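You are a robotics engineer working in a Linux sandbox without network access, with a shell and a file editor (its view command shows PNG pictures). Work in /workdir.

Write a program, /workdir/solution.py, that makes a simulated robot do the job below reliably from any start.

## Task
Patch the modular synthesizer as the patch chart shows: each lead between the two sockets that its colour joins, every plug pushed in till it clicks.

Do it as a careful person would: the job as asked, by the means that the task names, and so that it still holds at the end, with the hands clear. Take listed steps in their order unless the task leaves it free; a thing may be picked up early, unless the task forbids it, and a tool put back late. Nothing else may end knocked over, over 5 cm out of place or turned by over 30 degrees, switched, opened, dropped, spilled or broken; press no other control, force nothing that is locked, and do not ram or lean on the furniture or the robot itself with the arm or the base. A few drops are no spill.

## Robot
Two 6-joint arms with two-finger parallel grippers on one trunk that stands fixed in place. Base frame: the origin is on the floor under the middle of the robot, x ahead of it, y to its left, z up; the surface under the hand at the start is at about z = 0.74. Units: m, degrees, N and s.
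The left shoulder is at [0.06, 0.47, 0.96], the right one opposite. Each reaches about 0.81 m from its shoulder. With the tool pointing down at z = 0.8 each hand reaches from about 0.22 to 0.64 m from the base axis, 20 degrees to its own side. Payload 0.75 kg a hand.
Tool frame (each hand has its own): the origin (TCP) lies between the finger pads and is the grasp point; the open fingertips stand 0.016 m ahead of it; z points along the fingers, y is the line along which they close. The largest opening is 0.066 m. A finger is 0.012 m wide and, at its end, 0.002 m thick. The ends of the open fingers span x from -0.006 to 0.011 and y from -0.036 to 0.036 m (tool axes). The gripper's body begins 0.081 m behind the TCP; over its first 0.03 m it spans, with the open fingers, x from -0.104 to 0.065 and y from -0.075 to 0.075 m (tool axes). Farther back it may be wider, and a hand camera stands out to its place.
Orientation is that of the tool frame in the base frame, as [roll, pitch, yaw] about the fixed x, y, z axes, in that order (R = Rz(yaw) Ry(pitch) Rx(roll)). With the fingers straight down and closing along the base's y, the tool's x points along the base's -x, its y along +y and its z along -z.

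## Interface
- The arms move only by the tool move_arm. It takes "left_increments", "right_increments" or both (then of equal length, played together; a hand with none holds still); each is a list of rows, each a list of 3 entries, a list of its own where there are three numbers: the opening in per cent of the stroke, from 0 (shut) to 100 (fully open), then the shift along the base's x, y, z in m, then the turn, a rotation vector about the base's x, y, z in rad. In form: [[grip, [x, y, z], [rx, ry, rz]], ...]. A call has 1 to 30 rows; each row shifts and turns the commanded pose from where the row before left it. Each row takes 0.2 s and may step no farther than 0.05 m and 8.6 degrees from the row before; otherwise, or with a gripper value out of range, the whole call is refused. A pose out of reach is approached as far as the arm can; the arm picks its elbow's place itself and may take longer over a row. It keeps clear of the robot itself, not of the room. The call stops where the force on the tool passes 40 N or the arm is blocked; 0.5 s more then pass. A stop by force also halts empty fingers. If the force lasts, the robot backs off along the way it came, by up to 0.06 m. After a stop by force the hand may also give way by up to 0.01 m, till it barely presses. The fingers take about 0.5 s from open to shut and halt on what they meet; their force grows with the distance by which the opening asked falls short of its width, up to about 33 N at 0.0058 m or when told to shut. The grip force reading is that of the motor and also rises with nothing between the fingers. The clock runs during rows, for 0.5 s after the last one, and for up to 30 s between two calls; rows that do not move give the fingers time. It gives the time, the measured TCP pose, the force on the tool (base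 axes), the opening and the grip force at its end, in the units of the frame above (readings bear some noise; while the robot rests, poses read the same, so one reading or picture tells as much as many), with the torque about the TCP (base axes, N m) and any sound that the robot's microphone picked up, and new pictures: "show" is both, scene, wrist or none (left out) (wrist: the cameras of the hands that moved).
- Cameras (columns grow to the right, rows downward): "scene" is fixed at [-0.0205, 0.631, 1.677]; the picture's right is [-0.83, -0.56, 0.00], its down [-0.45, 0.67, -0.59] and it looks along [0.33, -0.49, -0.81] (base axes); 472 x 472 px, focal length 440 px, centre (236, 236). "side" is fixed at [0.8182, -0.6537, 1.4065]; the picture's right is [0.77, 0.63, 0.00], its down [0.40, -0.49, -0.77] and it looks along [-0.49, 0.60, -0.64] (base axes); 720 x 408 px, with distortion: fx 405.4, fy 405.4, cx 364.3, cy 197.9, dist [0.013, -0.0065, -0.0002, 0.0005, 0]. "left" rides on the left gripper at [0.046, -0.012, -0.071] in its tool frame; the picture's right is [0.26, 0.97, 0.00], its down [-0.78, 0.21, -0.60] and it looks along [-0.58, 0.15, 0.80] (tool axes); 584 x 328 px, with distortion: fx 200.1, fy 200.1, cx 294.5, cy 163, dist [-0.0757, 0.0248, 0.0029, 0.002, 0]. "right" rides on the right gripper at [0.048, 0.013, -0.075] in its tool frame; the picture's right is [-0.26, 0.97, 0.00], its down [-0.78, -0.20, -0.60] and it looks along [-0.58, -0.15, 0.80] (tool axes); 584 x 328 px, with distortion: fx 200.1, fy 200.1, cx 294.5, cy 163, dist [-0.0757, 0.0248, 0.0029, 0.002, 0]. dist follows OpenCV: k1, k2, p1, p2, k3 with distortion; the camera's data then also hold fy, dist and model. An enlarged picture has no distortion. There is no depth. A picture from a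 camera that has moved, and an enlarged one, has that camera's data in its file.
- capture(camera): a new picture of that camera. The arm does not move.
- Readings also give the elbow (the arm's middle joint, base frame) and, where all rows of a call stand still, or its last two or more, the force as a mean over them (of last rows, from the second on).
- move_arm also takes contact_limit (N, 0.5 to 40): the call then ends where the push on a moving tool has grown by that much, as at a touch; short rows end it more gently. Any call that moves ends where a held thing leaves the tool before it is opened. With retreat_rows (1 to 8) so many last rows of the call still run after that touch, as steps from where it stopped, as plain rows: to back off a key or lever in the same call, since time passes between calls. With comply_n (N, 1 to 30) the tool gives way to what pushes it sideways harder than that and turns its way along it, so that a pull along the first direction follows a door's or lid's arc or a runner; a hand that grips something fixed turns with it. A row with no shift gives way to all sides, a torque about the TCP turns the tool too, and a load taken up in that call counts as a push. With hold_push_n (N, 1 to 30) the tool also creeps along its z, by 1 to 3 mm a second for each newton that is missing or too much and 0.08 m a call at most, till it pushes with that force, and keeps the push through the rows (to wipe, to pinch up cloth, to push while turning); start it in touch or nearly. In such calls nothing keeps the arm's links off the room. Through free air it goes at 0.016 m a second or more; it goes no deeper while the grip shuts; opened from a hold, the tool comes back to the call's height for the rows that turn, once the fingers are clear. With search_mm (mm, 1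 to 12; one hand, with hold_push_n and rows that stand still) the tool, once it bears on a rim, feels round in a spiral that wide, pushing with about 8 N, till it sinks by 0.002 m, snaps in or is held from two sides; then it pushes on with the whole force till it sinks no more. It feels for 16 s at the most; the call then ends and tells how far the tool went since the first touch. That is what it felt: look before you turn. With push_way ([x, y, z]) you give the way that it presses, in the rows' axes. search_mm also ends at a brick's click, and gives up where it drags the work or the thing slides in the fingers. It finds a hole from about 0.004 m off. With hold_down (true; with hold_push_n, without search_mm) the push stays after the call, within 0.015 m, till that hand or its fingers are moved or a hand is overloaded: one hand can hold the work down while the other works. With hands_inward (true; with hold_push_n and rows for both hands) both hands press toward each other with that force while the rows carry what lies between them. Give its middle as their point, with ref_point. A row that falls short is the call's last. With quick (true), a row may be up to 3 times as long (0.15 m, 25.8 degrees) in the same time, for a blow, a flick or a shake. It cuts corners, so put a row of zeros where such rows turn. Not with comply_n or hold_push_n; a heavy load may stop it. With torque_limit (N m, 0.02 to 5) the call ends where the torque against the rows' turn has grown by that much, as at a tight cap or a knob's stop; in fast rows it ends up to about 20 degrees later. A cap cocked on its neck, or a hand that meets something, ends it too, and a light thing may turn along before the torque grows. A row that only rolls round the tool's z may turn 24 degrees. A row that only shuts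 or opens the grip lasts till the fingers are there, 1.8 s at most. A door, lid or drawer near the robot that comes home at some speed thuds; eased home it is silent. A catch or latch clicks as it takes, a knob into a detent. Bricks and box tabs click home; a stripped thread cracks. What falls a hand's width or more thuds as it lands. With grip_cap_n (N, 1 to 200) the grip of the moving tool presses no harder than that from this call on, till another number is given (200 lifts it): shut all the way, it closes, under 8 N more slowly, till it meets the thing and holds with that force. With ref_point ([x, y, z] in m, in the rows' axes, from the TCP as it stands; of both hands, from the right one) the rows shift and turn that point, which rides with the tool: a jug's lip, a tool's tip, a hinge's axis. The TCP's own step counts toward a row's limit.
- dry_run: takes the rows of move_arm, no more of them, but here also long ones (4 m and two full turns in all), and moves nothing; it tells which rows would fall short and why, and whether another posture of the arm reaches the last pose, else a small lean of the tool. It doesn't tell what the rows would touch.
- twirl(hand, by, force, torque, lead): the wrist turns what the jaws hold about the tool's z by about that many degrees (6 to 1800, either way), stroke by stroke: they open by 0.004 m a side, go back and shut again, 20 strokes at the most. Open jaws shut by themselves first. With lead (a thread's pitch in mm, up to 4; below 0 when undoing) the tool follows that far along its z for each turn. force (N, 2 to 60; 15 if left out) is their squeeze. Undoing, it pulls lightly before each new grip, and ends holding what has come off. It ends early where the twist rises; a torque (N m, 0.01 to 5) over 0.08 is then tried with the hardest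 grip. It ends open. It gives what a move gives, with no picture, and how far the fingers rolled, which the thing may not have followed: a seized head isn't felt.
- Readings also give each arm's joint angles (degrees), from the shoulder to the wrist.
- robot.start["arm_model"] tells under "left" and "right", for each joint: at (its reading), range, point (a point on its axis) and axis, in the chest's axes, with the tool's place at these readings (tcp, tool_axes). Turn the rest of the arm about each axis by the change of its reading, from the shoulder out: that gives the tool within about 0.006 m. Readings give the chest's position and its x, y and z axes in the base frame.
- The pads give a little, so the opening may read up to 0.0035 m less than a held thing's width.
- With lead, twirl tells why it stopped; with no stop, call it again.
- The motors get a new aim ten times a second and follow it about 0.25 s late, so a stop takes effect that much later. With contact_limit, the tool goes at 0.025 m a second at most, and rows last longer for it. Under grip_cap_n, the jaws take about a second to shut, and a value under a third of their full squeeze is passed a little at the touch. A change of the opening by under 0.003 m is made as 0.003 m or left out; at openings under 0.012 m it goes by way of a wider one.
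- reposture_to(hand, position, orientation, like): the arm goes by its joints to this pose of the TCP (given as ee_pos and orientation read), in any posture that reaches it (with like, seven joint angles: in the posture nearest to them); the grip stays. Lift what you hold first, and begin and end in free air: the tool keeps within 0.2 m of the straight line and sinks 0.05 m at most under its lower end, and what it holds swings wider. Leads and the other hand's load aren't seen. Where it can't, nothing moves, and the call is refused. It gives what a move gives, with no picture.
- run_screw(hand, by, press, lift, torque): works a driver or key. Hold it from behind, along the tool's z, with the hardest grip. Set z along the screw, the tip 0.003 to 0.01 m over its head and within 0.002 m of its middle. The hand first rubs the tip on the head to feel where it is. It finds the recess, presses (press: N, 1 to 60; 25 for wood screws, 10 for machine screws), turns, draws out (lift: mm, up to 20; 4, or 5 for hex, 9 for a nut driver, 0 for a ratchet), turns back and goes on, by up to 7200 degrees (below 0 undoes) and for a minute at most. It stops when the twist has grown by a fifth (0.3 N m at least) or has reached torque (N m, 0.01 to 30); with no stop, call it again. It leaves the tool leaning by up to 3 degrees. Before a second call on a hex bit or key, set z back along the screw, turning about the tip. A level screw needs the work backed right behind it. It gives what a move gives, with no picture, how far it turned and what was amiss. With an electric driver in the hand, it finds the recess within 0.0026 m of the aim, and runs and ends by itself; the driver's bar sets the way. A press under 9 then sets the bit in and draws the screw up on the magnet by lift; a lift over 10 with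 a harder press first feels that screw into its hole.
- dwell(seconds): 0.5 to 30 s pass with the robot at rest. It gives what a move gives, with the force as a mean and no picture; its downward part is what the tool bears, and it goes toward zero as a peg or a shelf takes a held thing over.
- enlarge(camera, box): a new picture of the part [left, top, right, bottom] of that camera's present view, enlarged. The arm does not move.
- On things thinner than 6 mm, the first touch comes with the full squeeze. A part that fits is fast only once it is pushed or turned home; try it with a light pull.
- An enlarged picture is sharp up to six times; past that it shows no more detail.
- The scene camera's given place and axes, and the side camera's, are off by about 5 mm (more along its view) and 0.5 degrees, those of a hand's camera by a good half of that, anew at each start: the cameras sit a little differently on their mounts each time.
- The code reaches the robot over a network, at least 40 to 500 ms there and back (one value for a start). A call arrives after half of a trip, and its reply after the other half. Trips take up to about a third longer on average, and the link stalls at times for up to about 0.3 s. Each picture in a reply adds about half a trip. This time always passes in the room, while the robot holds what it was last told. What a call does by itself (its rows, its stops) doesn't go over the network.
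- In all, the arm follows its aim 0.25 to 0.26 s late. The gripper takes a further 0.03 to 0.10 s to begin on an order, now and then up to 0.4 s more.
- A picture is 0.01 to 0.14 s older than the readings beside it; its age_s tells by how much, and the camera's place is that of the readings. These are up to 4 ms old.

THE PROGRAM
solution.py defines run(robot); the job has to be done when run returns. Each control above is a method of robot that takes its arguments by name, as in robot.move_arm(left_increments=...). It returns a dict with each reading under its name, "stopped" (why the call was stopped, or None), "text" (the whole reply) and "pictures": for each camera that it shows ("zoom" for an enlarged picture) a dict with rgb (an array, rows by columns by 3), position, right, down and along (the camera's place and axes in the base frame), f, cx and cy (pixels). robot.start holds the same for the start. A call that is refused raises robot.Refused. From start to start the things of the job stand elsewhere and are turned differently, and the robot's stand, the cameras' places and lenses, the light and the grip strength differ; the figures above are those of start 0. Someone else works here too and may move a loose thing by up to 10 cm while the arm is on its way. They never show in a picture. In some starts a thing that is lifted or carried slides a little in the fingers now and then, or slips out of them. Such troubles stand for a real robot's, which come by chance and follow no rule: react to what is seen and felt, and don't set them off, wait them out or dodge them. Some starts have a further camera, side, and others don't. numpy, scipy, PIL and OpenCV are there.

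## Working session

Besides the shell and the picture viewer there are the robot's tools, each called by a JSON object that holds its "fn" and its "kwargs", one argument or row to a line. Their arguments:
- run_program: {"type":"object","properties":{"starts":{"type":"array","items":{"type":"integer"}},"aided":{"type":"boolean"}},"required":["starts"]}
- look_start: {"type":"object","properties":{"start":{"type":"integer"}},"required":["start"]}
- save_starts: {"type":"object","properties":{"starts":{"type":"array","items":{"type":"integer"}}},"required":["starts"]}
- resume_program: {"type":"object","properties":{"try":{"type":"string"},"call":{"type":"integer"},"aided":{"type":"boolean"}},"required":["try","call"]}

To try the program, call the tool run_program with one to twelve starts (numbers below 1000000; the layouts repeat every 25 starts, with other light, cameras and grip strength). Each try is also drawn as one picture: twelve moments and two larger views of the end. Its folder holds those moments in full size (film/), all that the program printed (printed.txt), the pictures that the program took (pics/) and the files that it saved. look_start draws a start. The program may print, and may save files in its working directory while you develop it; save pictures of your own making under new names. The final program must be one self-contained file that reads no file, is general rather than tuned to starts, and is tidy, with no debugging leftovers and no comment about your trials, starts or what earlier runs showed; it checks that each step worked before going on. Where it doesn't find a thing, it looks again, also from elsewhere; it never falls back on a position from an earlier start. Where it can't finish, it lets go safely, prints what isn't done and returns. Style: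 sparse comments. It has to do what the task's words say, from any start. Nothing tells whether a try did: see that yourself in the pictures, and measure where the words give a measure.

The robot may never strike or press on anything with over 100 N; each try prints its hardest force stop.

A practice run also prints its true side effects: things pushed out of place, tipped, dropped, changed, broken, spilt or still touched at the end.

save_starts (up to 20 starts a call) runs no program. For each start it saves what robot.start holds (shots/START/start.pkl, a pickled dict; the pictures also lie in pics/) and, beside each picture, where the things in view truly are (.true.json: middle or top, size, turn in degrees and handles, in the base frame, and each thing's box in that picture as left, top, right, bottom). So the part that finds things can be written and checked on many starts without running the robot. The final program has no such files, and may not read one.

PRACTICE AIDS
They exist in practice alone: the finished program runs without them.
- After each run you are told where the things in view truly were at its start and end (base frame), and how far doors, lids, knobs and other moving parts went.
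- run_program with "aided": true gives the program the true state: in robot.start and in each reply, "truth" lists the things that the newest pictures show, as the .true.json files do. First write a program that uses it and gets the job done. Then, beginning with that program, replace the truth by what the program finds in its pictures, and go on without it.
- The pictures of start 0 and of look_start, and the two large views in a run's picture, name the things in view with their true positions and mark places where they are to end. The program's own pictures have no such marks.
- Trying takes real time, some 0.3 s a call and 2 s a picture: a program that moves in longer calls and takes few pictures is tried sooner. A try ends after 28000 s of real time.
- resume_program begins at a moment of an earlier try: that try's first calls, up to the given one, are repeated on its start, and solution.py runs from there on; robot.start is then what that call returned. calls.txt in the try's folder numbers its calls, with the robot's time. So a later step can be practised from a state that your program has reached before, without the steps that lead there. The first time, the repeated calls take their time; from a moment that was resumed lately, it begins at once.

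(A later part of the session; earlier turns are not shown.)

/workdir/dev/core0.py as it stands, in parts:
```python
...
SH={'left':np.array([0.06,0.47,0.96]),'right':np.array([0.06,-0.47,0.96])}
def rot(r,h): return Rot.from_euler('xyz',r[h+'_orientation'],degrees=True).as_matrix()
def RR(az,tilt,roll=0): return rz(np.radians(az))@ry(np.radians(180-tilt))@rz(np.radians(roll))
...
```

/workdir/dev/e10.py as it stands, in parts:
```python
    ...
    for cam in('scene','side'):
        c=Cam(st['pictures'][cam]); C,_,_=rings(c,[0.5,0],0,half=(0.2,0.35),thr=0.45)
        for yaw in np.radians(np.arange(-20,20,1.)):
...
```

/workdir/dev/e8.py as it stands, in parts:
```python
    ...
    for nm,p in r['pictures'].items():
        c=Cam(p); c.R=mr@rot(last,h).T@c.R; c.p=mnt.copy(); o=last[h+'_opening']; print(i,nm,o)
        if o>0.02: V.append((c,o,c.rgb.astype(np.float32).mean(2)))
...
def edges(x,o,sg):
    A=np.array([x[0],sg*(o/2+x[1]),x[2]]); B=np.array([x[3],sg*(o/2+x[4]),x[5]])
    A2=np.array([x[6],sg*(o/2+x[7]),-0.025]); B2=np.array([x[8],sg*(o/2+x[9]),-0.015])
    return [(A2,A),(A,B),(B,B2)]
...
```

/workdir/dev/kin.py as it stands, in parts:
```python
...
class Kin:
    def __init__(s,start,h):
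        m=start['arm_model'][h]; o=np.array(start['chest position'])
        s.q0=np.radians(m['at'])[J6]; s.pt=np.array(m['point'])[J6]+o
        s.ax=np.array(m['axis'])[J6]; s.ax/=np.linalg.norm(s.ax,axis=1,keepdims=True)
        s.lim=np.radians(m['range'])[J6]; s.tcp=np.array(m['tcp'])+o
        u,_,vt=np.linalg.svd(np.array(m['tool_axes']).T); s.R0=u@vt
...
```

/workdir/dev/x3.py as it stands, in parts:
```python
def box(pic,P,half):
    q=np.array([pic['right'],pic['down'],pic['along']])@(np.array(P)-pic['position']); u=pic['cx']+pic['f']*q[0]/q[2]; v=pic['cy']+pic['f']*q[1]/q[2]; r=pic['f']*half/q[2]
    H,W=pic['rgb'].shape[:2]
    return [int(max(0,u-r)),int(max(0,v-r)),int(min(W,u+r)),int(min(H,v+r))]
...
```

```bash
mkdir -p /workdir/src; cd /workdir/src; df -h /workdir | tail -1
cat > a_base.py <<'E'
"""Patch the modular synthesizer as its chart shows.

Both arms are first calibrated against the socket rings. A plug is then picked up by its pin, passed
to the other hand, which takes the barrel from behind, and pushed into its socket till it clicks.
"""
import cv2
import numpy as np
from scipy import ndimage
from scipy.optimize import least_squares
from scipy.spatial.transform import Rotation

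X, Y, Z = np.eye(3)
DEG = np.pi / 180


class Failed(Exception):
    pass


# ---------------------------------------------------------------- geometry (poses are 4 x 4, batched)

def norm(v):
    return np.linalg.norm(v, axis=-1)


def unit(v):
    return v / np.maximum(norm(v), 1e-12)[..., None]


def dot(a, b):
    return (a * b).sum(-1)


def over(x):
    return np.maximum(x, 0)


def vec(*parts):
    return np.stack(np.broadcast_arrays(*parts), -1).astype(float)


def pose(position=(0, 0, 0), axes=np.eye(3)):
    position = np.asarray(position, float)
    out = np.zeros(np.broadcast_shapes(position.shape[:-1], axes.shape[:-2]) + (4, 4))
    out[..., :3, :3], out[..., :3, 3], out[..., 3, 3] = axes, position, 1
    return out


def spin(angle, i, j):
    out = pose(np.zeros(np.shape(angle) + (3,)))
    out[..., i, i] = out[..., j, j] = np.cos(angle)
    out[..., j, i], out[..., i, j] = np.sin(angle), -np.sin(angle)
    return out


def rx(angle):
    return spin(angle, 1, 2)


def ry(angle):
    return spin(angle, 2, 0)


def rz(angle):
    return spin(angle, 0, 1)


def place(frame):
    return frame[..., :3, 3]


def axis(frame, i=2):
    return frame[..., :3, i]


def inv(frame):
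    axes = np.swapaxes(frame[..., :3, :3], -1, -2)
    return pose(-(axes @ frame[..., :3, 3:])[..., 0], axes)


def apply(frame, points):
    return np.asarray(points) @ np.swapaxes(frame[..., :3, :3], -1, -2) + frame[..., None, :3, 3]


def nudge(six):
    return pose(six[..., :3], Rotation.from_rotvec(six[..., 3:]).as_matrix())


def between(a, b):
    step = inv(a) @ b
    return np.concatenate([place(step), Rotation.from_matrix(step[..., :3, :3]).as_rotvec()], -1)


def facing(position, direction):
    """A pose with z along the direction and y level."""
    return (pose(position) @ rz(np.arctan2(direction[..., 1], direction[..., 0]))
            @ ry(np.arctan2(norm(direction[..., :2]), direction[..., 2])))


def box_distance(points, low, high):
    out = np.maximum(low - points, points - high)
    return norm(over(out)) + np.minimum(out.max(-1), 0)


def rod_distance(points, a, b):
    share = np.clip((points - a) @ (b - a) / dot(b - a, b - a), 0, 1)
    return norm(points - a - share[..., None] * (b - a))


def minimise(cost, middle, spread, rounds=14, size=300, first=1500):
    """Evolutionary search; cost takes a batch of parameter rows."""
    random = np.random.default_rng(0)
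    middle, spread = np.array(middle, float), np.array(spread, float)
    pool = np.vstack([middle, middle + spread * random.uniform(-1, 1, (first, len(middle)))])
    costs = cost(pool)
    for turn in range(rounds):
        keep = np.argsort(costs)[:max(size // (3 + turn), 12)]
        pool, costs = pool[keep], costs[keep]
        a, b, c = pool[random.integers(len(pool), size=(3, size))]
        young = a + (b - c) * random.uniform(0, 1, (size, 1))
        young += spread * random.normal(size=young.shape) * 0.12 * 0.7 ** turn
        pool, costs = np.vstack([pool, young]), np.concatenate([costs, cost(young)])
    return pool[costs.argmin()], costs.min()


# ---------------------------------------------------------------- pictures

def camera_pose(picture):
    axes = np.stack([picture['right'], picture['down'], picture['along']], 1)
    return pose(picture['position'], Rotation.from_matrix(axes).as_matrix())


def sample(image, pixels):
    flat = np.nan_to_num(pixels, nan=-9).clip(-9, 9999).astype(np.float32).reshape(-1, pixels.shape[-2], 2)
    parts = [cv2.remap(image, part, None, cv2.INTER_LINEAR) for part in np.array_split(flat, len(flat) // 30000 + 1)]
    return np.concatenate(parts).reshape(pixels.shape[:-1] + image.shape[2:])


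def blur(image, sigma):
    return cv2.GaussianBlur(image.astype(np.float32), (0, 0), sigma)


def chroma(rgb):
    logs = np.log(rgb.astype(np.float32) + 8)
    return logs[..., :2] - logs[..., 1:]


class View:
    def __init__(self, picture, frame):
        self.rgb, self.pose = np.asarray(picture['rgb']), frame
        self.f = np.array([picture['f'], picture.get('fy', picture['f'])], float)
        self.centre = np.array([picture['cx'], picture['cy']], float)
        self.dist = np.array(picture.get('dist', np.zeros(5)), float)
        self.size = np.array(self.rgb.shape[1::-1])

    def project(self, points, frame=None):
        frame = self.pose if frame is None else frame
        local = (points - place(frame)) @ frame[:3, :3]
        flat = local[..., :2] / np.where(local[..., 2:] > 0.005, local[..., 2:], np.nan)
        if self.dist.any():
            k1, k2, p1, p2, k3 = self.dist
            x, y = flat[..., 0], flat[..., 1]
            r = x * x + y * y
            gain = 1 + r * (k1 + r * (k2 + r * k3)) + 2 * (p1 * y + p2 * x)
            flat = flat * gain[..., None] + r[..., None] * [p2, p1]
        return flat * self.f + self.centre

    def rays(self, pixels):
        flat = (np.reshape(pixels, (-1, 1, 2)) - self.centre) / self.f
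        flat = cv2.undistortPointsIter(flat, np.eye(3), self.dist, None, None, (cv2.TERM_CRITERIA_COUNT, 25, 0))
        return unit(np.c_[flat[:, 0], np.ones(len(flat))] @ self.pose[:3, :3].T)

    def shows(self, points, border=0):
        pixels = self.project(points)
        return ((pixels >= border) & (pixels <= self.size - 1 - border)).all(-1)

    def rectify(self, plane, half, step):
        """The picture laid on the x-y plane of a pose; returns it with each pixel's place in that plane."""
        grid = vec(*np.meshgrid(*(np.arange(-h, h, step) for h in half), indexing='ij'), 0)
        return sample(self.rgb, self.project(apply(plane, grid))), grid
E
cat > b_arm.py <<'E'


# ---------------------------------------------------------------- the arms

UPPER_ARM, FOREARM, HAND = 0.3059, 0.3, 0.2
STROKE = 0.066
JOINT_LOW = np.array([-120, -60, 22, -150, 16, -166]) * DEG
JOINT_HIGH = np.array([120, 78, 155, 150, 118, 166]) * DEG
PLAY = np.array([0.17, 0.62, 0.43, 0.25, 0.1, 0.22]) * DEG

# Balls (x, y, z, radius) that cover the hand; a finger's y counts from its pad.
FINGER_BALLS = np.array([
    [0, 1, 13.5, 2], [7.5, 1, 14, 2], [3.5, 2, 9, 3], [-1, 3, 3, 4], [7, 3, 3, 4], [-3, 5, -5, 5], [7.5, 5.5, -5, 5.5],
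    [-5, 7, -15, 6], [8, 9, -15, 7], [-8, 11, -30, 10], [12, 13, -30, 11], [-16, 14, -52, 14], [14, 16, -50, 15],
    [0, 15, -73, 22]]) / 1000
BODY_BALLS = np.array([
    [0, -56, -94, 27], [0, -20, -94, 27], [0, 20, -94, 27], [0, 56, -94, 27], [-87, 0, -125, 36], [-45, 0, -125, 26],
    [0, 0, -130, 40], [0, 0, -168, 40], [0, 0, -205, 45]]) / 1000
CAMERA_BALL = np.array([53, 13, -87, 14]) / 1000
# The outline of a fingertip as the hand camera sees it.
FINGER_OUTLINE = np.array([[-15, 3.63, -25], [-1.2, -0.17, 15], [8.87, 0.09, 15.6], [14.6, 14.8, -15]]) / 1000


def sag(joints):
    """How far gravity pulls the joints off their command."""
    fore = joints[..., 1] + joints[..., 2]
    lever = np.sin(fore) + 0.3 * (np.sin(fore) * np.cos(joints[..., 4])
                                  + np.cos(fore) * np.cos(joints[..., 3]) * np.sin(joints[..., 4]))
    return vec(0, 0.62 * (1.6 * np.sin(joints[..., 1]) + lever), 0.48 * lever, 0, 0, 0) * DEG


class Arm:
    def __init__(self, start, side):
        self.side, self.sign = side, 1 if side == 'left' else -1
        self.shoulder = np.add(start['chest position'], start['arm_model'][side]['point'][1])
        self.offset = np.zeros(6)
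        self.read(start)
        self.mount = self.given_mount = inv(self.tool) @ camera_pose(start['pictures'][side])
        self.lead = -sag(self.joints)
        self.grip = STROKE
        self.plug = None
        self.hold = None

    def read(self, reply):
        axes = Rotation.from_euler('xyz', reply[self.side + '_orientation'], degrees=True).as_matrix()
        self.reading = self.solve(pose(reply[self.side + '_ee_pos'], axes))
        self.opening = reply[self.side + '_opening']
        self.force = np.array(reply.get(self.side + '_mean force', reply[self.side + '_force']))

    @property
    def joints(self):
        return self.reading + self.offset

    @property
    def tool(self):
        return self.forward(self.joints)

    def chain(self, joints):
        q = np.moveaxis(joints, -1, 0)
        elbow = pose(self.shoulder) @ rz(q[0]) @ ry(q[1]) @ pose(UPPER_ARM * Z)
        wrist = elbow @ ry(q[2]) @ pose(FOREARM * Z)
        return elbow, wrist, wrist @ rz(q[3]) @ ry(q[4]) @ rz(q[5]) @ pose(HAND * Z)

    def forward(self, joints):
        return self.chain(joints)[2]

    def solve(self, tool):
        wrist = place(tool) - HAND * axis(tool) - self.shoulder
        waist = np.arctan2(wrist[..., 1], wrist[..., 0])
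        bend = (dot(wrist, wrist) - UPPER_ARM ** 2 - FOREARM ** 2) / (2 * UPPER_ARM * FOREARM)
        elbow = np.arccos(np.clip(bend, -1, 1))
        lift = (np.arctan2(norm(wrist[..., :2]), wrist[..., 2])
                - np.arctan2(FOREARM * np.sin(elbow), UPPER_ARM + FOREARM * np.cos(elbow)))
        w = ry(-lift - elbow) @ rz(-waist) @ tool
        # Out of reach shows as a negative elbow angle.
        return vec(waist, lift, elbow - over(bend - 1), np.arctan2(w[..., 1, 2], w[..., 0, 2]),
                   np.arccos(np.clip(w[..., 2, 2], -1, 1)), np.arctan2(w[..., 2, 1], -w[..., 2, 0]))

    def strain(self, joints):
        """Zero inside the joints' working range."""
        reading = joints - self.offset
        return (over(JOINT_LOW - reading) + over(reading - JOINT_HIGH)).sum(-1)

    def balls(self, joints, opening):
        elbow, wrist, tool = self.chain(joints)
        finger = FINGER_BALLS + [0, opening / 2, 0, 0]
        hand = np.vstack([finger, finger * [1, -1, 1, 1], CAMERA_BALL * [1, -self.sign, 1, 1], BODY_BALLS])
        links = [apply(end, np.outer([0, -0.06, -0.12, -0.18, -0.24], Z)) for end in (wrist, elbow)]
        return np.concatenate([apply(tool, hand[:, :3])] + links, -2), np.r_[hand[:, 3], np.full(10, 0.045)]

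    def rows(self, path, speed):
        """Rows for a path of true joint angles, allowing for sag and for the play in the joints."""
        readings = np.vstack([self.reading, path - self.offset])
        slack = np.clip(self.lead + sag(self.joints), -PLAY, PLAY)
        rest = self.lead + sag(self.joints) - slack
        commands = [self.reading + self.lead]
        for before, now in zip(readings, readings[1:]):
            way = np.clip((now - before) / (0.03 * DEG), -1, 1)
            slack = np.where(way * slack > 0.7 * PLAY * abs(way), slack,
                             slack + abs(way) * (0.8 * PLAY * np.sign(way) - slack))
            commands.append(now - sag(now + self.offset) + slack + rest)
        commands = np.array(commands)
        poses = self.forward(commands)
        steps = between(poses[:-1], poses[1:])
        clock = np.r_[0, np.cumsum(np.maximum(norm(steps[:, :3]) / (0.2 * speed), norm(steps[:, 3:]) / 0.125))]
        count = int(clock[-1] * 1.1) + 1
        ticks = np.linspace(0, clock[-1], count + 1)
        poses = self.forward(vec(*(np.interp(ticks, clock, joint) for joint in commands.T)))
        turns = Rotation.from_matrix(poses[1:, :3, :3] @ np.swapaxes(poses[:-1, :3, :3], 1, 2)).as_rotvec()
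        return [self.row(*step) for step in zip(np.diff(place(poses), axis=0), turns)], commands[-1]

    def row(self, shift=np.zeros(3), turn=np.zeros(3)):
        return [float(100 * self.grip / STROKE), shift.tolist(), turn.tolist()]

    def as_read(self, direction):
        """A true direction at the tool, in the axes that the robot believes in."""
        return self.forward(self.reading)[:3, :3] @ self.tool[:3, :3].T @ direction
E
cat > c_panel.py <<'E'


# ---------------------------------------------------------------- the panel

SOCKETS = {(column, row): np.array([0.023 - 0.046 * row, 0.132 - 0.066 * column, 0])
           for column in range(5) for row in range(3) if (column, row) not in ((0, 2), (3, 2))}
RINGS = np.array(list(SOCKETS.values()))
KNOBS = np.array([[0.064, 0.132 - 0.066 * column, 0] for column in range(5)])
CASE_LOW, CASE_HIGH = np.array([-0.11, -0.178, -0.07]), np.array([0.11, 0.178, 0.001])
PANEL_HEIGHT = 0.061


def ring_map(image, step):
    """How much each place of a rectified picture looks like a socket's white ring."""
    reach = int(0.0125 / step)
    radius = np.hypot(*np.mgrid[-reach:reach + 1, -reach:reach + 1]) * step
    ring = np.clip((0.0083 - radius) / step + 0.5, 0, 1) * np.clip((radius - 0.0035) / step + 0.5, 0, 1)
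    disc = (radius < 0.0118).astype(np.float32)
    ring = blur(ring, 0.0008 / step)
    ring = (ring - (ring * disc).sum() / disc.sum()) * disc
    white = image.min(2).astype(np.float32)
    spread = cv2.filter2D(white * white, -1, disc) - cv2.filter2D(white, -1, disc) ** 2 / disc.sum()
    return cv2.filter2D(white, -1, ring / np.sqrt((ring * ring).sum())) / np.sqrt(over(spread) + 64 * disc.sum())


def find_rings(view, plane, half, step=0.001, least=0.6):
    image, grid = view.rectify(plane, half, step)
    score = ring_map(image, step)
    peaks = (score == ndimage.maximum_filter(score, int(0.009 / step))) & (score > least)
    found = []
    for i, j in np.argwhere(peaks[1:-1, 1:-1]) + 1:
        fine = [(a - c) / min(a - 2 * b + c, -1e-6) / 2 for a, b, c in (score[i - 1:i + 2, j], score[i, j - 1:j + 2])]
        found.append(grid[i, j] + step * np.r_[fine, 0])
    return np.reshape(found, (-1, 3))


def match_rings(view, panel):
    """Tells which ring is which socket, however far off the guess of the panel is."""
    found = find_rings(view, panel, (0.26, 0.34))
    if len(found) < 3:
        return None
    seen, model = found[:, :2] @ [1, 1j], RINGS[:, :2] @ [1, 1j]
    i, j = np.nonzero(np.triu(abs(seen[:, None] - seen) < 0.17, 1))
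    k, m = np.nonzero(abs(abs(model[:, None] - model) - 0.09) < 0.05)
    gain = ((seen[i] - seen[j])[:, None] / (model[k] - model[m])).ravel()
    shift = np.repeat(seen[i], len(k)) - gain * np.tile(model[k], len(i))
    sane = (abs(np.log(abs(gain))) < 0.22) & (abs(np.angle(gain)) < 1)
    if not sane.any():
        return None
    gain, shift = gain[sane, None], shift[sane, None]
    gaps = abs((gain * model + shift)[..., None] - seen)

    def redness(y):
        spots = gain * (np.linspace(-0.085, 0.045, 9) + 1j * y) + shift
        return np.median(chroma(sample(view.rgb, view.project(apply(panel, vec(spots.real, spots.imag, 0)))))[..., 0], 1)

    brown = np.clip(np.maximum(redness(0.02), redness(-0.02)) - np.maximum(redness(0.066), redness(-0.066)), -0.5, 0.5)
    best = (np.exp(-(gaps.min(2) / 0.008) ** 2).sum(1) + 4 * brown - 8 * abs(shift[:, 0])).argmax()
    good = gaps[best].min(1) < 0.012
    return RINGS[good], view.project(apply(panel, found[gaps[best].argmin(1)[good]]))


def sight_panel(view, panel, least=6):
    """The camera's pose in the panel's frame with a weight for its errors, or None."""
    match = match_rings(view, panel)
    if match is None:
        return None
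    rings, pixels = match
    camera = inv(panel) @ view.pose
    for tolerance in (0.007, 0.003, 0.0012, None):
        if len(rings) < (4 if tolerance else least):
            return None
        fit = least_squares(lambda x: np.r_[np.nan_to_num(view.project(rings, camera @ nudge(x)) - pixels).ravel() / 0.2,
                                            x * 3], np.zeros(6), loss='soft_l1', x_scale=0.01)
        camera = camera @ nudge(fit.x)
        if tolerance:
            panel = view.pose @ inv(camera)
            found = find_rings(view, panel, (0.08, 0.17))
            if not len(found):
                return None
            gaps = norm(RINGS[:, None] - found)
            good = gaps.min(1) < tolerance
            rings, pixels = RINGS[good], view.project(apply(panel, found[gaps.argmin(1)[good]]))
    doubt = np.linalg.inv(fit.jac.T @ fit.jac) + np.diag(np.repeat([0.0005, 0.12 * DEG], 3) ** 2)
    return camera, np.linalg.inv(np.linalg.cholesky(doubt))


def finger_edges(view, opening):
    """The fingers' outline as a list of (start, end, ray through a measured point), in the tool's frame."""
    grey, mount = view.rgb.astype(np.float32).mean(2), view.pose
    lines = [(side * (a + opening / 2 * Y), side * (b + opening / 2 * Y)) for side in np.array([[1, 1, 1], [1, -1, 1]])
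             for a, b in zip(FINGER_OUTLINE, FINGER_OUTLINE[1:])]
    ends = np.repeat(lines, 10, 0)
    points = ends[:, 0] + np.tile(np.linspace(0.15, 0.85, 10), len(lines))[:, None] * (ends[:, 1] - ends[:, 0])
    way = unit(view.project(ends[:, 1]) - view.project(ends[:, 0]))
    outward = way[:, ::-1] * [1, -1] * np.sign(ends[:, 0, 1:2])
    across = np.linspace(-3.5, 3.5, 29)

    def profiles(pixels):
        return sample(grey, pixels[..., None, :] + across[:, None] * outward[:, None])

    def cost(shifts):
        values = profiles(view.project(points - shifts[:, None]))
        return -np.clip(values[..., 16:22].mean(-1) - values[..., 7:13].mean(-1), -40, 70).mean(1)

    shift, contrast = minimise(cost, np.zeros(3), np.full(3, 0.009), rounds=8)
    pixels = view.project(points - shift)
    values = profiles(pixels)
    slope = np.gradient(ndimage.gaussian_filter1d(values, 2, 1), axis=1)
    weight = over(slope - 0.4 * slope.max(1, keepdims=True)) + 1e-9
    rays = view.rays(pixels + outward * (weight @ across / weight.sum(1))[:, None]) @ mount[:3, :3]
    good = values[:, -4] - values[:, 3] > 40
    return (ends[good], rays[good]) if contrast < -25 else None


class Calibration:
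    """Joint offsets, camera mounts and the panel's pose, fitted to all sightings together."""

    def __init__(self, arms, panel):
        self.arms, self.sightings, self.edges = arms, [], []
        self.values = np.r_[np.zeros(24), place(panel), 0]

    def unpack(self, values):
        parts = {arm.side: (part[:6], arm.given_mount @ nudge(part[6:]))
                 for arm, part in zip(self.arms, values[:24].reshape(2, 12))}
        return parts, pose(values[24:27]) @ rz(values[27])

    def misfit(self, values):
        parts, panel = self.unpack(values)
        out = [values[:24] / np.tile(np.repeat([3 * DEG, 3 * DEG, 0.003, 0.35 * DEG], 3), 2),
               (values[24:] - [0.48, 0, 0.8, 0]) / [0.3, 0.3, 0.015, 1]]
        for arm, reading, camera, weight in self.sightings:
            offset, mount = parts[arm.side]
            out.append(weight @ between(panel @ camera, arm.forward(reading + offset) @ mount))
        for arm, ends, rays in self.edges:
            mount = parts[arm.side][1]
            normals = unit(np.cross(ends[:, 0] - place(mount), ends[:, 1] - place(mount)))
            out.append(dot(normals, rays @ mount[:3, :3].T) / 0.003)
        return np.concatenate(out)

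    def solve(self):
        fit = least_squares(self.misfit, self.values, loss='soft_l1', f_scale=2, x_scale=0.01, ftol=1e-6)
        self.values = fit.x
        parts, panel = self.unpack(fit.x)
        for arm in self.arms:
            arm.offset, arm.mount = parts[arm.side]
        return panel
E
cat > /workdir/dev/t1.py <<'E'
import sys,pickle,time; sys.path.insert(0,'/workdir/dev')
exec(''.join(open(f'/workdir/src/{f}.py').read() for f in ('a_base','b_arm','c_panel')))
np.set_printoptions(precision=2,suppress=True,linewidth=200)
for run in ('004_start2','004_start11'):
    st,L=pickle.load(open(f'/workdir/runs/{run}/log.pkl','rb'))
    arms=[Arm(st,s) for s in('left','right')]; panel=pose([0.48,0,0.8]); C=Calibration(arms,panel)
    print([t for t in st['truth'] if 'plug' not in t['name'] and 'lead' not in t['name']][:2])
    for a in arms:
        t=time.time(); e=finger_edges(View(st['pictures'][a.side],a.mount),a.opening); print(a.side,None if e is None else len(e[0]),time.time()-t)
        if e: C.edges.append((a,*e))
    C.solve(); print([place(a.mount)*1000 for a in arms])
    for n,k,r,cmd in L:
        for a in arms:
            if a.side in r['pictures'] and n=='move_arm':
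                a.read(r); v=View(r['pictures'][a.side],a.tool@a.mount); t=time.time(); s=sight_panel(v,panel)
                if s is None: print(a.side,None); continue
                d=between(panel@s[0],v.pose); t1=time.time()-t; C.sightings.append((a,a.reading,*s)); panel=C.solve()
                print(a.side,d[:3]*1000,d[3:]/DEG,place(panel)*1000,a.offset/DEG,'%.1f %.1f'%(t1,time.time()-t))
    print([place(a.mount)*1000 for a in arms],C.values[27]/DEG)
E
cd /workdir; python3 dev/t1.py
```

```text
/dev/vda        252G  1.6G   80G   2% /
[{'name': 'modular synthesizer', 'centre': [0.459, -0.001, 0.771], 'size': [0.354, 0.216, 0.062], 'yaw': -85.0, 'tilt': 0, 'foot_top_z': [0.74, 0.802]}]
left 51 0.27301526069641113
right 49 0.19952940940856934
[array([ 48.48, -13.69, -77.17]), array([ 48.32,  16.2 , -81.99])]
left [15.3  27.56 38.8 ] [ 1.08 -5.58 -1.63] [437.54 -18.66 801.42] [ 0.04 -0.12 -0.25 -5.73  0.46 -0.9 ] 0.1 0.3
left [1.3  3.36 0.53] [ 0.48 -0.03  0.72] [442.97 -17.93 801.29] [ 0.03 -0.23 -0.08 -5.57 -0.31 -1.91] 0.1 0.2
left [-0.68 -0.36 -0.67] [-0.13 -0.01  0.  ] [443.65 -17.83 801.79] [ 0.03 -0.26 -0.12 -5.58 -0.3  -2.05] 0.1 0.2
left [-0.38  0.17 -0.14] [ 0.05  0.03 -0.08] [444.23 -17.84 801.42] [ 0.03 -0.16 -0.22 -5.54 -0.3  -2.04] 0.1 0.2
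left [-0.4  -0.57  0.2 ] [ 0.08  0.17 -0.  ] [443.84 -17.59 800.91] [ 0.03 -0.28  0.04 -5.61 -0.44 -1.91] 0.1 0.2
left [ 0.46 -0.42 -0.13] [-0.24 -0.07 -0.07] [444.66 -17.91 800.72] [ 0.03 -0.13 -0.11 -5.64 -0.43 -1.96] 0.1 0.2
left [ 0.41 -1.11 -0.98] [-0.03  0.07 -0.09] [444.34 -17.63 800.64] [ 0.03 -0.24  0.08 -5.67 -0.51 -1.89] 0.1 0.2
left [-0.39 -0.61 -0.76] [-0.14  0.13 -0.09] [443.93 -17.58 800.32] [ 0.03 -0.25  0.16 -5.7  -0.51 -1.82] 0.1 0.2
left [-0.12 -0.72 -0.5 ] [-0.13  0.04  0.03] [443.83 -17.58 800.43] [ 0.03 -0.27  0.18 -5.7  -0.49 -1.84] 0.1 0.2
left [-0.24 -0.53 -0.89] [-0.17  0.07  0.17] [443.59 -17.52 800.4 ] [ 0.03 -0.29  0.22 -5.73 -0.49 -1.84] 0.1 0.3
left [-0.47 -0.53 -0.76] [-0.15  0.03  0.13] [443.52 -17.56 800.37] [ 0.03 -0.28  0.22 -5.74 -0.47 -1.84] 0.1 0.2
left [ 0.16  0.81 -0.29] [ 0.12  0.03 -0.17] [443.69 -17.55 800.34] [ 0.03 -0.26  0.19 -5.74 -0.49 -1.81] 0.2 0.3
left [ 0.32 -0.5  -0.11] [-0.09 -0.12  0.1 ] [443.71 -17.53 800.29] [ 0.03 -0.25  0.2  -5.73 -0.49 -1.82] 0.2 0.3
left [0.58 0.23 0.55] [ 0.14 -0.1   0.  ] [443.74 -17.54 800.27] [ 0.03 -0.25  0.19 -5.73 -0.5  -1.81] 0.1 0.3
left [0.41 0.66 0.06] [ 0.19  0.03 -0.22] [443.92 -17.55 800.19] [ 0.03 -0.24  0.18 -5.73 -0.52 -1.8 ] 0.1 0.3
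left [ 0.06 -0.09  0.12] [-0.13 -0.    0.08] [443.86 -17.49 800.31] [ 0.03 -0.26  0.19 -5.72 -0.5  -1.83] 0.1 0.3
left [ 0.49  0.33 -0.27] [ 0.03 -0.14 -0.02] [443.98 -17.48 800.27] [ 0.03 -0.26  0.18 -5.71 -0.51 -1.84] 0.1 0.3
left [-0.63  0.48  0.18] [-0.05  0.16  0.18] [443.94 -17.46 800.41] [ 0.03 -0.27  0.18 -5.7  -0.49 -1.86] 0.1 0.3
left [ 0.51  0.14 -0.12] [ 0.   -0.11 -0.16] [443.95 -17.46 800.45] [ 0.03 -0.27  0.18 -5.7  -0.49 -1.86] 0.1 0.3
left [ 0.42 -0.09  0.66] [-0.06  0.04 -0.07] [443.98 -17.42 800.43] [ 0.03 -0.27  0.18 -5.69 -0.5  -1.86] 0.1 0.3
left [0.29 0.52 0.3 ] [ 0.07 -0.04 -0.04] [443.96 -17.41 800.49] [ 0.03 -0.28  0.19 -5.7  -0.5  -1.86] 0.1 0.3
left [0.19 0.74 0.18] [ 0.13 -0.02 -0.04] [443.96 -17.44 800.48] [ 0.03 -0.28  0.19 -5.7  -0.5  -1.85] 0.1 0.4
left [ 0.22  0.04 -0.22] [-0.01 -0.06 -0.12] [443.99 -17.44 800.54] [ 0.03 -0.28  0.19 -5.71 -0.5  -1.85] 0.1 0.3
left [1.17 0.96 2.5 ] [ 0.35 -0.05 -0.16] [444.   -17.5  800.61] [ 0.03 -0.27  0.18 -5.72 -0.49 -1.82] 0.1 0.3
left [ 2.37 43.15 13.07] [-0.41  0.19 -0.06] [442.79 -17.4  800.97] [ 0.03 -0.39  0.3  -5.72 -0.41 -1.77] 0.1 0.5
left [-1.99  0.25  0.46] [0.07 0.26 0.16] [442.67 -17.32 800.94] [ 0.03 -0.4   0.32 -5.71 -0.41 -1.77] 0.2 0.4
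right [-19.4  -14.94  -3.63] [-1.69 -3.05  0.3 ] [455.2   -7.22 800.92] [ 0.95 -0.27  0.59 -3.24  0.58 -0.5 ] 0.1 1.1
right [-0.92  0.11 -0.32] [-0.01 -0.01 -0.27] [458.44  -4.54 800.92] [ 0.86  0.68 -0.74 -3.29  1.18 -0.6 ] 0.1 0.7
right [-0.81 -0.89 -0.37] [-0.03  0.02  0.21] [457.72  -5.15 800.9 ] [ 0.89  0.41 -0.33 -3.29  0.98 -0.6 ] 0.1 0.5
right [-0.12 -0.16  0.23] [0.12 0.1  0.05] [457.75  -5.18 800.86] [ 0.86  0.39 -0.29 -3.24  0.92 -0.64] 0.1 0.5
right [0.3  0.13 0.41] [ 0.19 -0.    0.02] [457.73  -5.17 800.93] [ 0.88  0.33 -0.25 -3.28  0.84 -0.57] 0.1 0.5
right [-0.06  0.38 -0.03] [0.23 0.04 0.17] [457.93  -5.03 800.93] [ 0.87  0.38 -0.31 -3.28  0.82 -0.61] 0.2 0.6
right [-1.27 -0.16 -0.99] [-0.07 -0.03  0.02] [457.8   -5.07 800.96] [ 0.84  0.37 -0.24 -3.16  0.82 -0.71] 0.1 0.5
right [-0.93  0.27  0.1 ] [0.06 0.16 0.02] [457.86  -5.05 800.94] [ 0.84  0.37 -0.25 -3.19  0.82 -0.69] 0.1 0.5
right [-1.   -0.98 -1.11] [-0.3   0.04  0.03] [457.92  -4.96 800.94] [ 0.82  0.41 -0.28 -3.14  0.85 -0.75] 0.1 0.6
right [-0.33  0.54  0.36] [0.21 0.04 0.14] [458.02  -4.93 800.96] [ 0.81  0.41 -0.29 -3.15  0.84 -0.77] 0.1 0.5
right [-0.03  0.39  0.65] [0.12 0.   0.06] [457.97  -4.95 800.97] [ 0.82  0.39 -0.27 -3.16  0.83 -0.76] 0.1 0.5
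right [-1.83  0.23  0.45] [0.17 0.25 0.05] [457.85  -5.12 800.93] [ 0.82  0.34 -0.2  -3.19  0.8  -0.72] 0.1 0.5
right [-0.42  0.81  0.33] [0.28 0.03 0.17] [457.86  -5.14 800.95] [ 0.82  0.33 -0.2  -3.21  0.8  -0.73] 0.1 0.5
right [-1.25  0.38  0.66] [0.04 0.24 0.01] [457.87  -5.13 800.95] [ 0.82  0.33 -0.21 -3.21  0.81 -0.72] 0.1 0.6
right [-1.27  1.21  0.77] [0.28 0.19 0.06] [457.82  -5.19 800.94] [ 0.83  0.32 -0.2  -3.23  0.81 -0.7 ] 0.1 0.5
right [-0.95  0.98  0.81] [0.29 0.1  0.1 ] [457.76  -5.26 800.95] [ 0.84  0.31 -0.18 -3.24  0.8  -0.69] 0.1 0.5
right [-0.85  0.32  0.52] [ 0.08 -0.06  0.08] [457.79  -5.23 800.9 ] [ 0.83  0.33 -0.22 -3.24  0.82 -0.7 ] 0.1 0.5
right [-1.22 -0.73  0.35] [-0.08 -0.03  0.16] [457.83  -5.17 800.85] [ 0.83  0.34 -0.23 -3.25  0.82 -0.72] 0.1 0.5
right [-0.01  1.48  0.41] [ 0.26 -0.03  0.04] [457.85  -5.14 800.89] [ 0.84  0.35 -0.24 -3.25  0.82 -0.71] 0.1 0.6
right [-0.65  0.95  0.84] [ 0.24 -0.04  0.08] [457.8   -5.16 800.92] [ 0.84  0.34 -0.23 -3.25  0.81 -0.7 ] 0.1 0.5
right [-0.    0.73  0.86] [ 0.23 -0.09  0.02] [457.82  -5.15 800.91] [ 0.84  0.34 -0.24 -3.26  0.81 -0.69] 0.1 0.5
right [0.29 0.13 0.84] [ 0.1  -0.2   0.11] [457.81  -5.16 800.89] [ 0.85  0.33 -0.23 -3.26  0.8  -0.69] 0.2 0.6
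right [1.29 0.52 0.55] [ 0.02 -0.19 -0.1 ] [457.77  -5.21 800.91] [ 0.85  0.31 -0.21 -3.27  0.79 -0.67] 0.2 0.6
right [-0.36 -0.37  0.  ] [-0.01  0.05 -0.01] [457.77  -5.21 800.92] [ 0.85  0.31 -0.21 -3.27  0.8  -0.67] 0.1 0.6
right [ 1.78 -0.54 -0.12] [-0.1  -0.23 -0.04] [457.75  -5.23 800.92] [ 0.85  0.3  -0.2  -3.27  0.79 -0.65] 0.1 0.6
right [ 0.78 -0.68 -0.54] [-0.16 -0.14 -0.04] [457.76  -5.22 800.93] [ 0.85  0.3  -0.2  -3.27  0.79 -0.65] 0.1 0.7
[array([ 48.22, -13.76, -77.29]), array([ 48.63,  16.02, -81.6 ])] 5.13373279193391
[{'name': 'modular synthesizer', 'centre': [0.449, 0.014, 0.771], 'size': [0.354, 0.216, 0.062], 'yaw': -85.0, 'tilt': 0, 'foot_top_z': [0.74, 0.802]}]
left 60 0.2378993034362793
right 54 0.15572047233581543
[array([ 49.54,  -8.2 , -73.79]), array([ 47.  ,  12.36, -77.76])]
left None
left None
left [23.21 36.65  3.52] [ 7.27  6.39 -6.57] [468.3   32.2  801.07] [-0.03  0.06 -0.09  6.21 -1.45  0.76] 0.1 0.3
left [-1.43 -0.47 -0.34] [-0.18  0.29 -0.02] [464.98  32.37 800.47] [-0.03  0.14 -0.13  6.3  -0.97  1.56] 0.1 0.2
left [ 0.57 -0.75 -0.42] [-0.1   0.05  0.04] [465.72  32.61 801.38] [-0.03 -0.13  0.16  6.19 -1.28  1.29] 0.1 0.2
left [0.3  0.27 0.81] [-0.12 -0.01 -0.1 ] [466.96  32.2  801.19] [-0.03  0.08 -0.13  6.24 -1.25  1.15] 0.1 0.2
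left None
left None
left [ 0.5   0.12 -0.66] [ 0.13 -0.35 -0.03] [466.4   31.94 800.99] [-0.03  0.13 -0.14  6.26 -1.27  1.38] 0.1 0.2
left [ 0.78 -0.    0.29] [-0.12 -0.05 -0.18] [466.3   32.11 800.79] [-0.03  0.13 -0.09  6.26 -1.28  1.35] 0.1 0.2
left [ 1.27 -0.34  1.44] [ 0.01 -0.12 -0.09] [465.95  32.3  800.69] [-0.03  0.08 -0.03  6.27 -1.26  1.32] 0.1 0.2
left [ 0.33  1.23 -0.38] [ 0.17 -0.11 -0.11] [466.34  32.05 800.38] [-0.03  0.2  -0.09  6.22 -1.31  1.43] 0.1 0.2
left [0.96 0.1  0.42] [ 0.1  -0.08 -0.13] [466.29  32.15 800.41] [-0.03  0.16 -0.06  6.22 -1.33  1.45] 0.1 0.2
left [0.54 1.11 0.32] [ 0.2  -0.04 -0.02] [466.32  32.16 801.08] [-0.03  0.08 -0.05  6.22 -1.32  1.42] 0.1 0.3
left [ 0.53  1.4  -0.02] [ 0.07 -0.1  -0.02] [466.07  32.19 801.56] [-0.03  0.01 -0.02  6.21 -1.28  1.41] 0.1 0.3
left [ 0.27 -0.09 -0.14] [ 0.17 -0.15 -0.11] [466.06  32.06 800.99] [-0.03  0.08  0.    6.16 -1.34  1.54] 0.1 0.3
left [ 0.7  -0.79  0.25] [ 0.1   0.1  -0.06] [466.15  31.87 800.74] [-0.03  0.15 -0.06  6.14 -1.32  1.56] 0.1 0.3
left [ 0.64 -0.17  0.46] [-0.1  -0.08 -0.03] [466.19  31.89 800.71] [-0.03  0.15 -0.07  6.15 -1.32  1.54] 0.1 0.3
left [ 0.34 -0.66  0.37] [ 0.11 -0.05 -0.08] [466.22  31.8  800.56] [-0.03  0.18 -0.08  6.13 -1.32  1.57] 0.1 0.3
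left [ 0.14  0.02 -0.05] [-0.16  0.03  0.02] [466.28  31.75 800.46] [-0.03  0.21 -0.1   6.13 -1.32  1.57] 0.1 0.3
left [0.21 0.23 0.33] [ 0.03 -0.02 -0.13] [466.28  31.75 800.43] [-0.03  0.21 -0.09  6.13 -1.33  1.59] 0.1 0.3
left [0.48 0.25 0.2 ] [ 0.06  0.01 -0.12] [466.28  31.75 800.52] [-0.03  0.19 -0.09  6.13 -1.33  1.6 ] 0.2 0.3
left [ 0.17 -0.06 -0.1 ] [-0.03  0.02 -0.05] [466.28  31.77 800.54] [-0.03  0.19 -0.08  6.13 -1.33  1.6 ] 0.1 0.3
left [0.37 0.08 0.1 ] [ 0.05 -0.   -0.02] [466.28  31.75 800.54] [-0.03  0.19 -0.09  6.13 -1.32  1.6 ] 0.1 0.3
left [ 0.28  0.18 -0.54] [-0.1   0.03  0.11] [466.43  31.69 800.38] [-0.03  0.24 -0.12  6.13 -1.33  1.6 ] 0.1 0.3
left [-0.51 -0.64 -2.  ] [-0.1   0.26  0.18] [466.26  31.56 800.28] [-0.03  0.27 -0.12  6.1  -1.3   1.65] 0.1 0.4
right [22.7  17.92 -2.97] [ 1.42  1.49 -3.33] [449.11  16.27 800.25] [ 0.06  0.29 -0.39  0.21  0.05  5.1 ] 0.1 0.8
right [-0.65 -1.18 -2.26] [-0.11 -0.9  -0.52] [451.2   17.9  800.09] [-0.33  1.13 -1.02  1.17  0.68  3.97] 0.1 0.8
right [ 2.06 -1.27  1.44] [-0.09  0.03 -0.21] [449.64  16.48 800.09] [-0.31  0.65 -0.52  1.09  0.48  4.33] 0.1 0.5
right [-1.06 -1.06 -0.83] [0.43 0.41 0.34] [448.8   15.56 800.03] [-0.35  0.24  0.11  1.31  0.04  4.25] 0.1 0.6
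right [ 0.95 -0.71  0.47] [-0.21  0.1   0.24] [448.61  15.33 800.01] [-0.36  0.24  0.06  1.16  0.13  4.29] 0.1 0.5
right [-3.17  1.81  0.04] [0.6  0.26 0.38] [448.72  15.22 800.05] [-0.37  0.19  0.12  1.18  0.02  4.27] 0.1 0.5
right [ 1.26 -0.42 -1.72] [-1.1  -0.59  0.15] [448.82  14.99 799.75] [-0.48  0.37 -0.07  1.2   0.31  4.06] 0.1 0.5
right [-2.12 -0.03  0.56] [0.24 0.43 0.17] [448.81  14.89 799.79] [-0.48  0.31 -0.02  1.12  0.25  4.12] 0.1 0.5
right [-2.13  2.56  0.79] [ 0.45 -0.01  0.25] [448.88  14.74 799.79] [-0.49  0.28  0.    1.12  0.24  4.1 ] 0.1 0.5
right [ 0.99 -1.12 -1.42] [-0.94 -0.13  0.21] [448.79  14.42 799.6 ] [-0.54  0.31 -0.01  1.1   0.32  4.02] 0.1 0.5
right [-0.08 -1.4  -0.45] [-0.5   0.06  0.31] [448.85  14.36 799.44] [-0.56  0.36 -0.07  1.08  0.39  3.96] 0.1 0.5
right [0.45 2.49 0.57] [ 0.67 -0.22  0.27] [448.9   14.29 799.43] [-0.57  0.36 -0.07  1.06  0.37  3.95] 0.1 0.6
right [-1.5   1.94  1.36] [0.52 0.12 0.21] [448.94  14.2  799.4 ] [-0.57  0.34 -0.05  1.03  0.36  3.95] 0.1 0.5
right [-2.56  2.22  0.51] [0.68 0.57 0.26] [448.87  14.1  799.44] [-0.58  0.33 -0.05  0.98  0.38  3.98] 0.1 0.6
right [-1.45  1.97  1.62] [ 0.35 -0.04 -0.02] [448.77  13.97 799.42] [-0.57  0.28  0.01  0.98  0.34  4.01] 0.1 0.6
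right [-0.32  1.98  1.64] [ 0.3  -0.21 -0.07] [448.74  13.86 799.38] [-0.58  0.25  0.05  0.99  0.31  4.01] 0.1 0.6
right [0.75 1.28 1.25] [ 0.01 -0.17 -0.03] [448.76  13.8  799.36] [-0.58  0.25  0.05  1.    0.31  4.  ] 0.1 0.5
right [-0.24  1.23  1.55] [ 0.26 -0.02  0.03] [448.79  13.8  799.32] [-0.58  0.26  0.04  1.    0.31  4.  ] 0.1 0.6
right [-0.94  2.13  0.07] [0.53 0.25 0.24] [448.82  13.77 799.25] [-0.59  0.29  0.01  0.99  0.33  3.98] 0.1 0.6
right [1.03 1.01 1.1 ] [-0.01 -0.23 -0.03] [448.8   13.7  799.24] [-0.6   0.27  0.04  1.    0.32  3.98] 0.1 0.6
right [-0.1   1.58  0.83] [ 0.46 -0.04  0.14] [448.81  13.66 799.17] [-0.6   0.28  0.03  1.    0.33  3.96] 0.1 0.5
right [-0.49  1.43  1.19] [0.44 0.05 0.12] [448.81  13.64 799.16] [-0.61  0.28  0.04  0.99  0.34  3.96] 0.1 0.5
right [0.7  0.63 1.29] [ 0.02 -0.13 -0.12] [448.75  13.57 799.14] [-0.61  0.26  0.06  1.    0.32  3.97] 0.1 0.5
right [ 1.93 -0.87  0.57] [-0.22 -0.18  0.07] [448.78  13.53 799.11] [-0.62  0.25  0.07  1.01  0.32  3.95] 0.1 0.5
right [ 0.79 -0.1   0.17] [ 0.09 -0.3  -0.04] [448.75  13.5  799.08] [-0.62  0.24  0.08  1.01  0.32  3.95] 0.1 0.5
right [ 1.7  -1.21 -0.74] [-0.26 -0.23 -0.  ] [448.76  13.48 799.1 ] [-0.62  0.23  0.1   1.    0.31  3.95] 0.1 0.5
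[array([ 49.42,  -8.82, -73.31]), array([ 47.01,  11.86, -77.34])] 4.890168939170485
```

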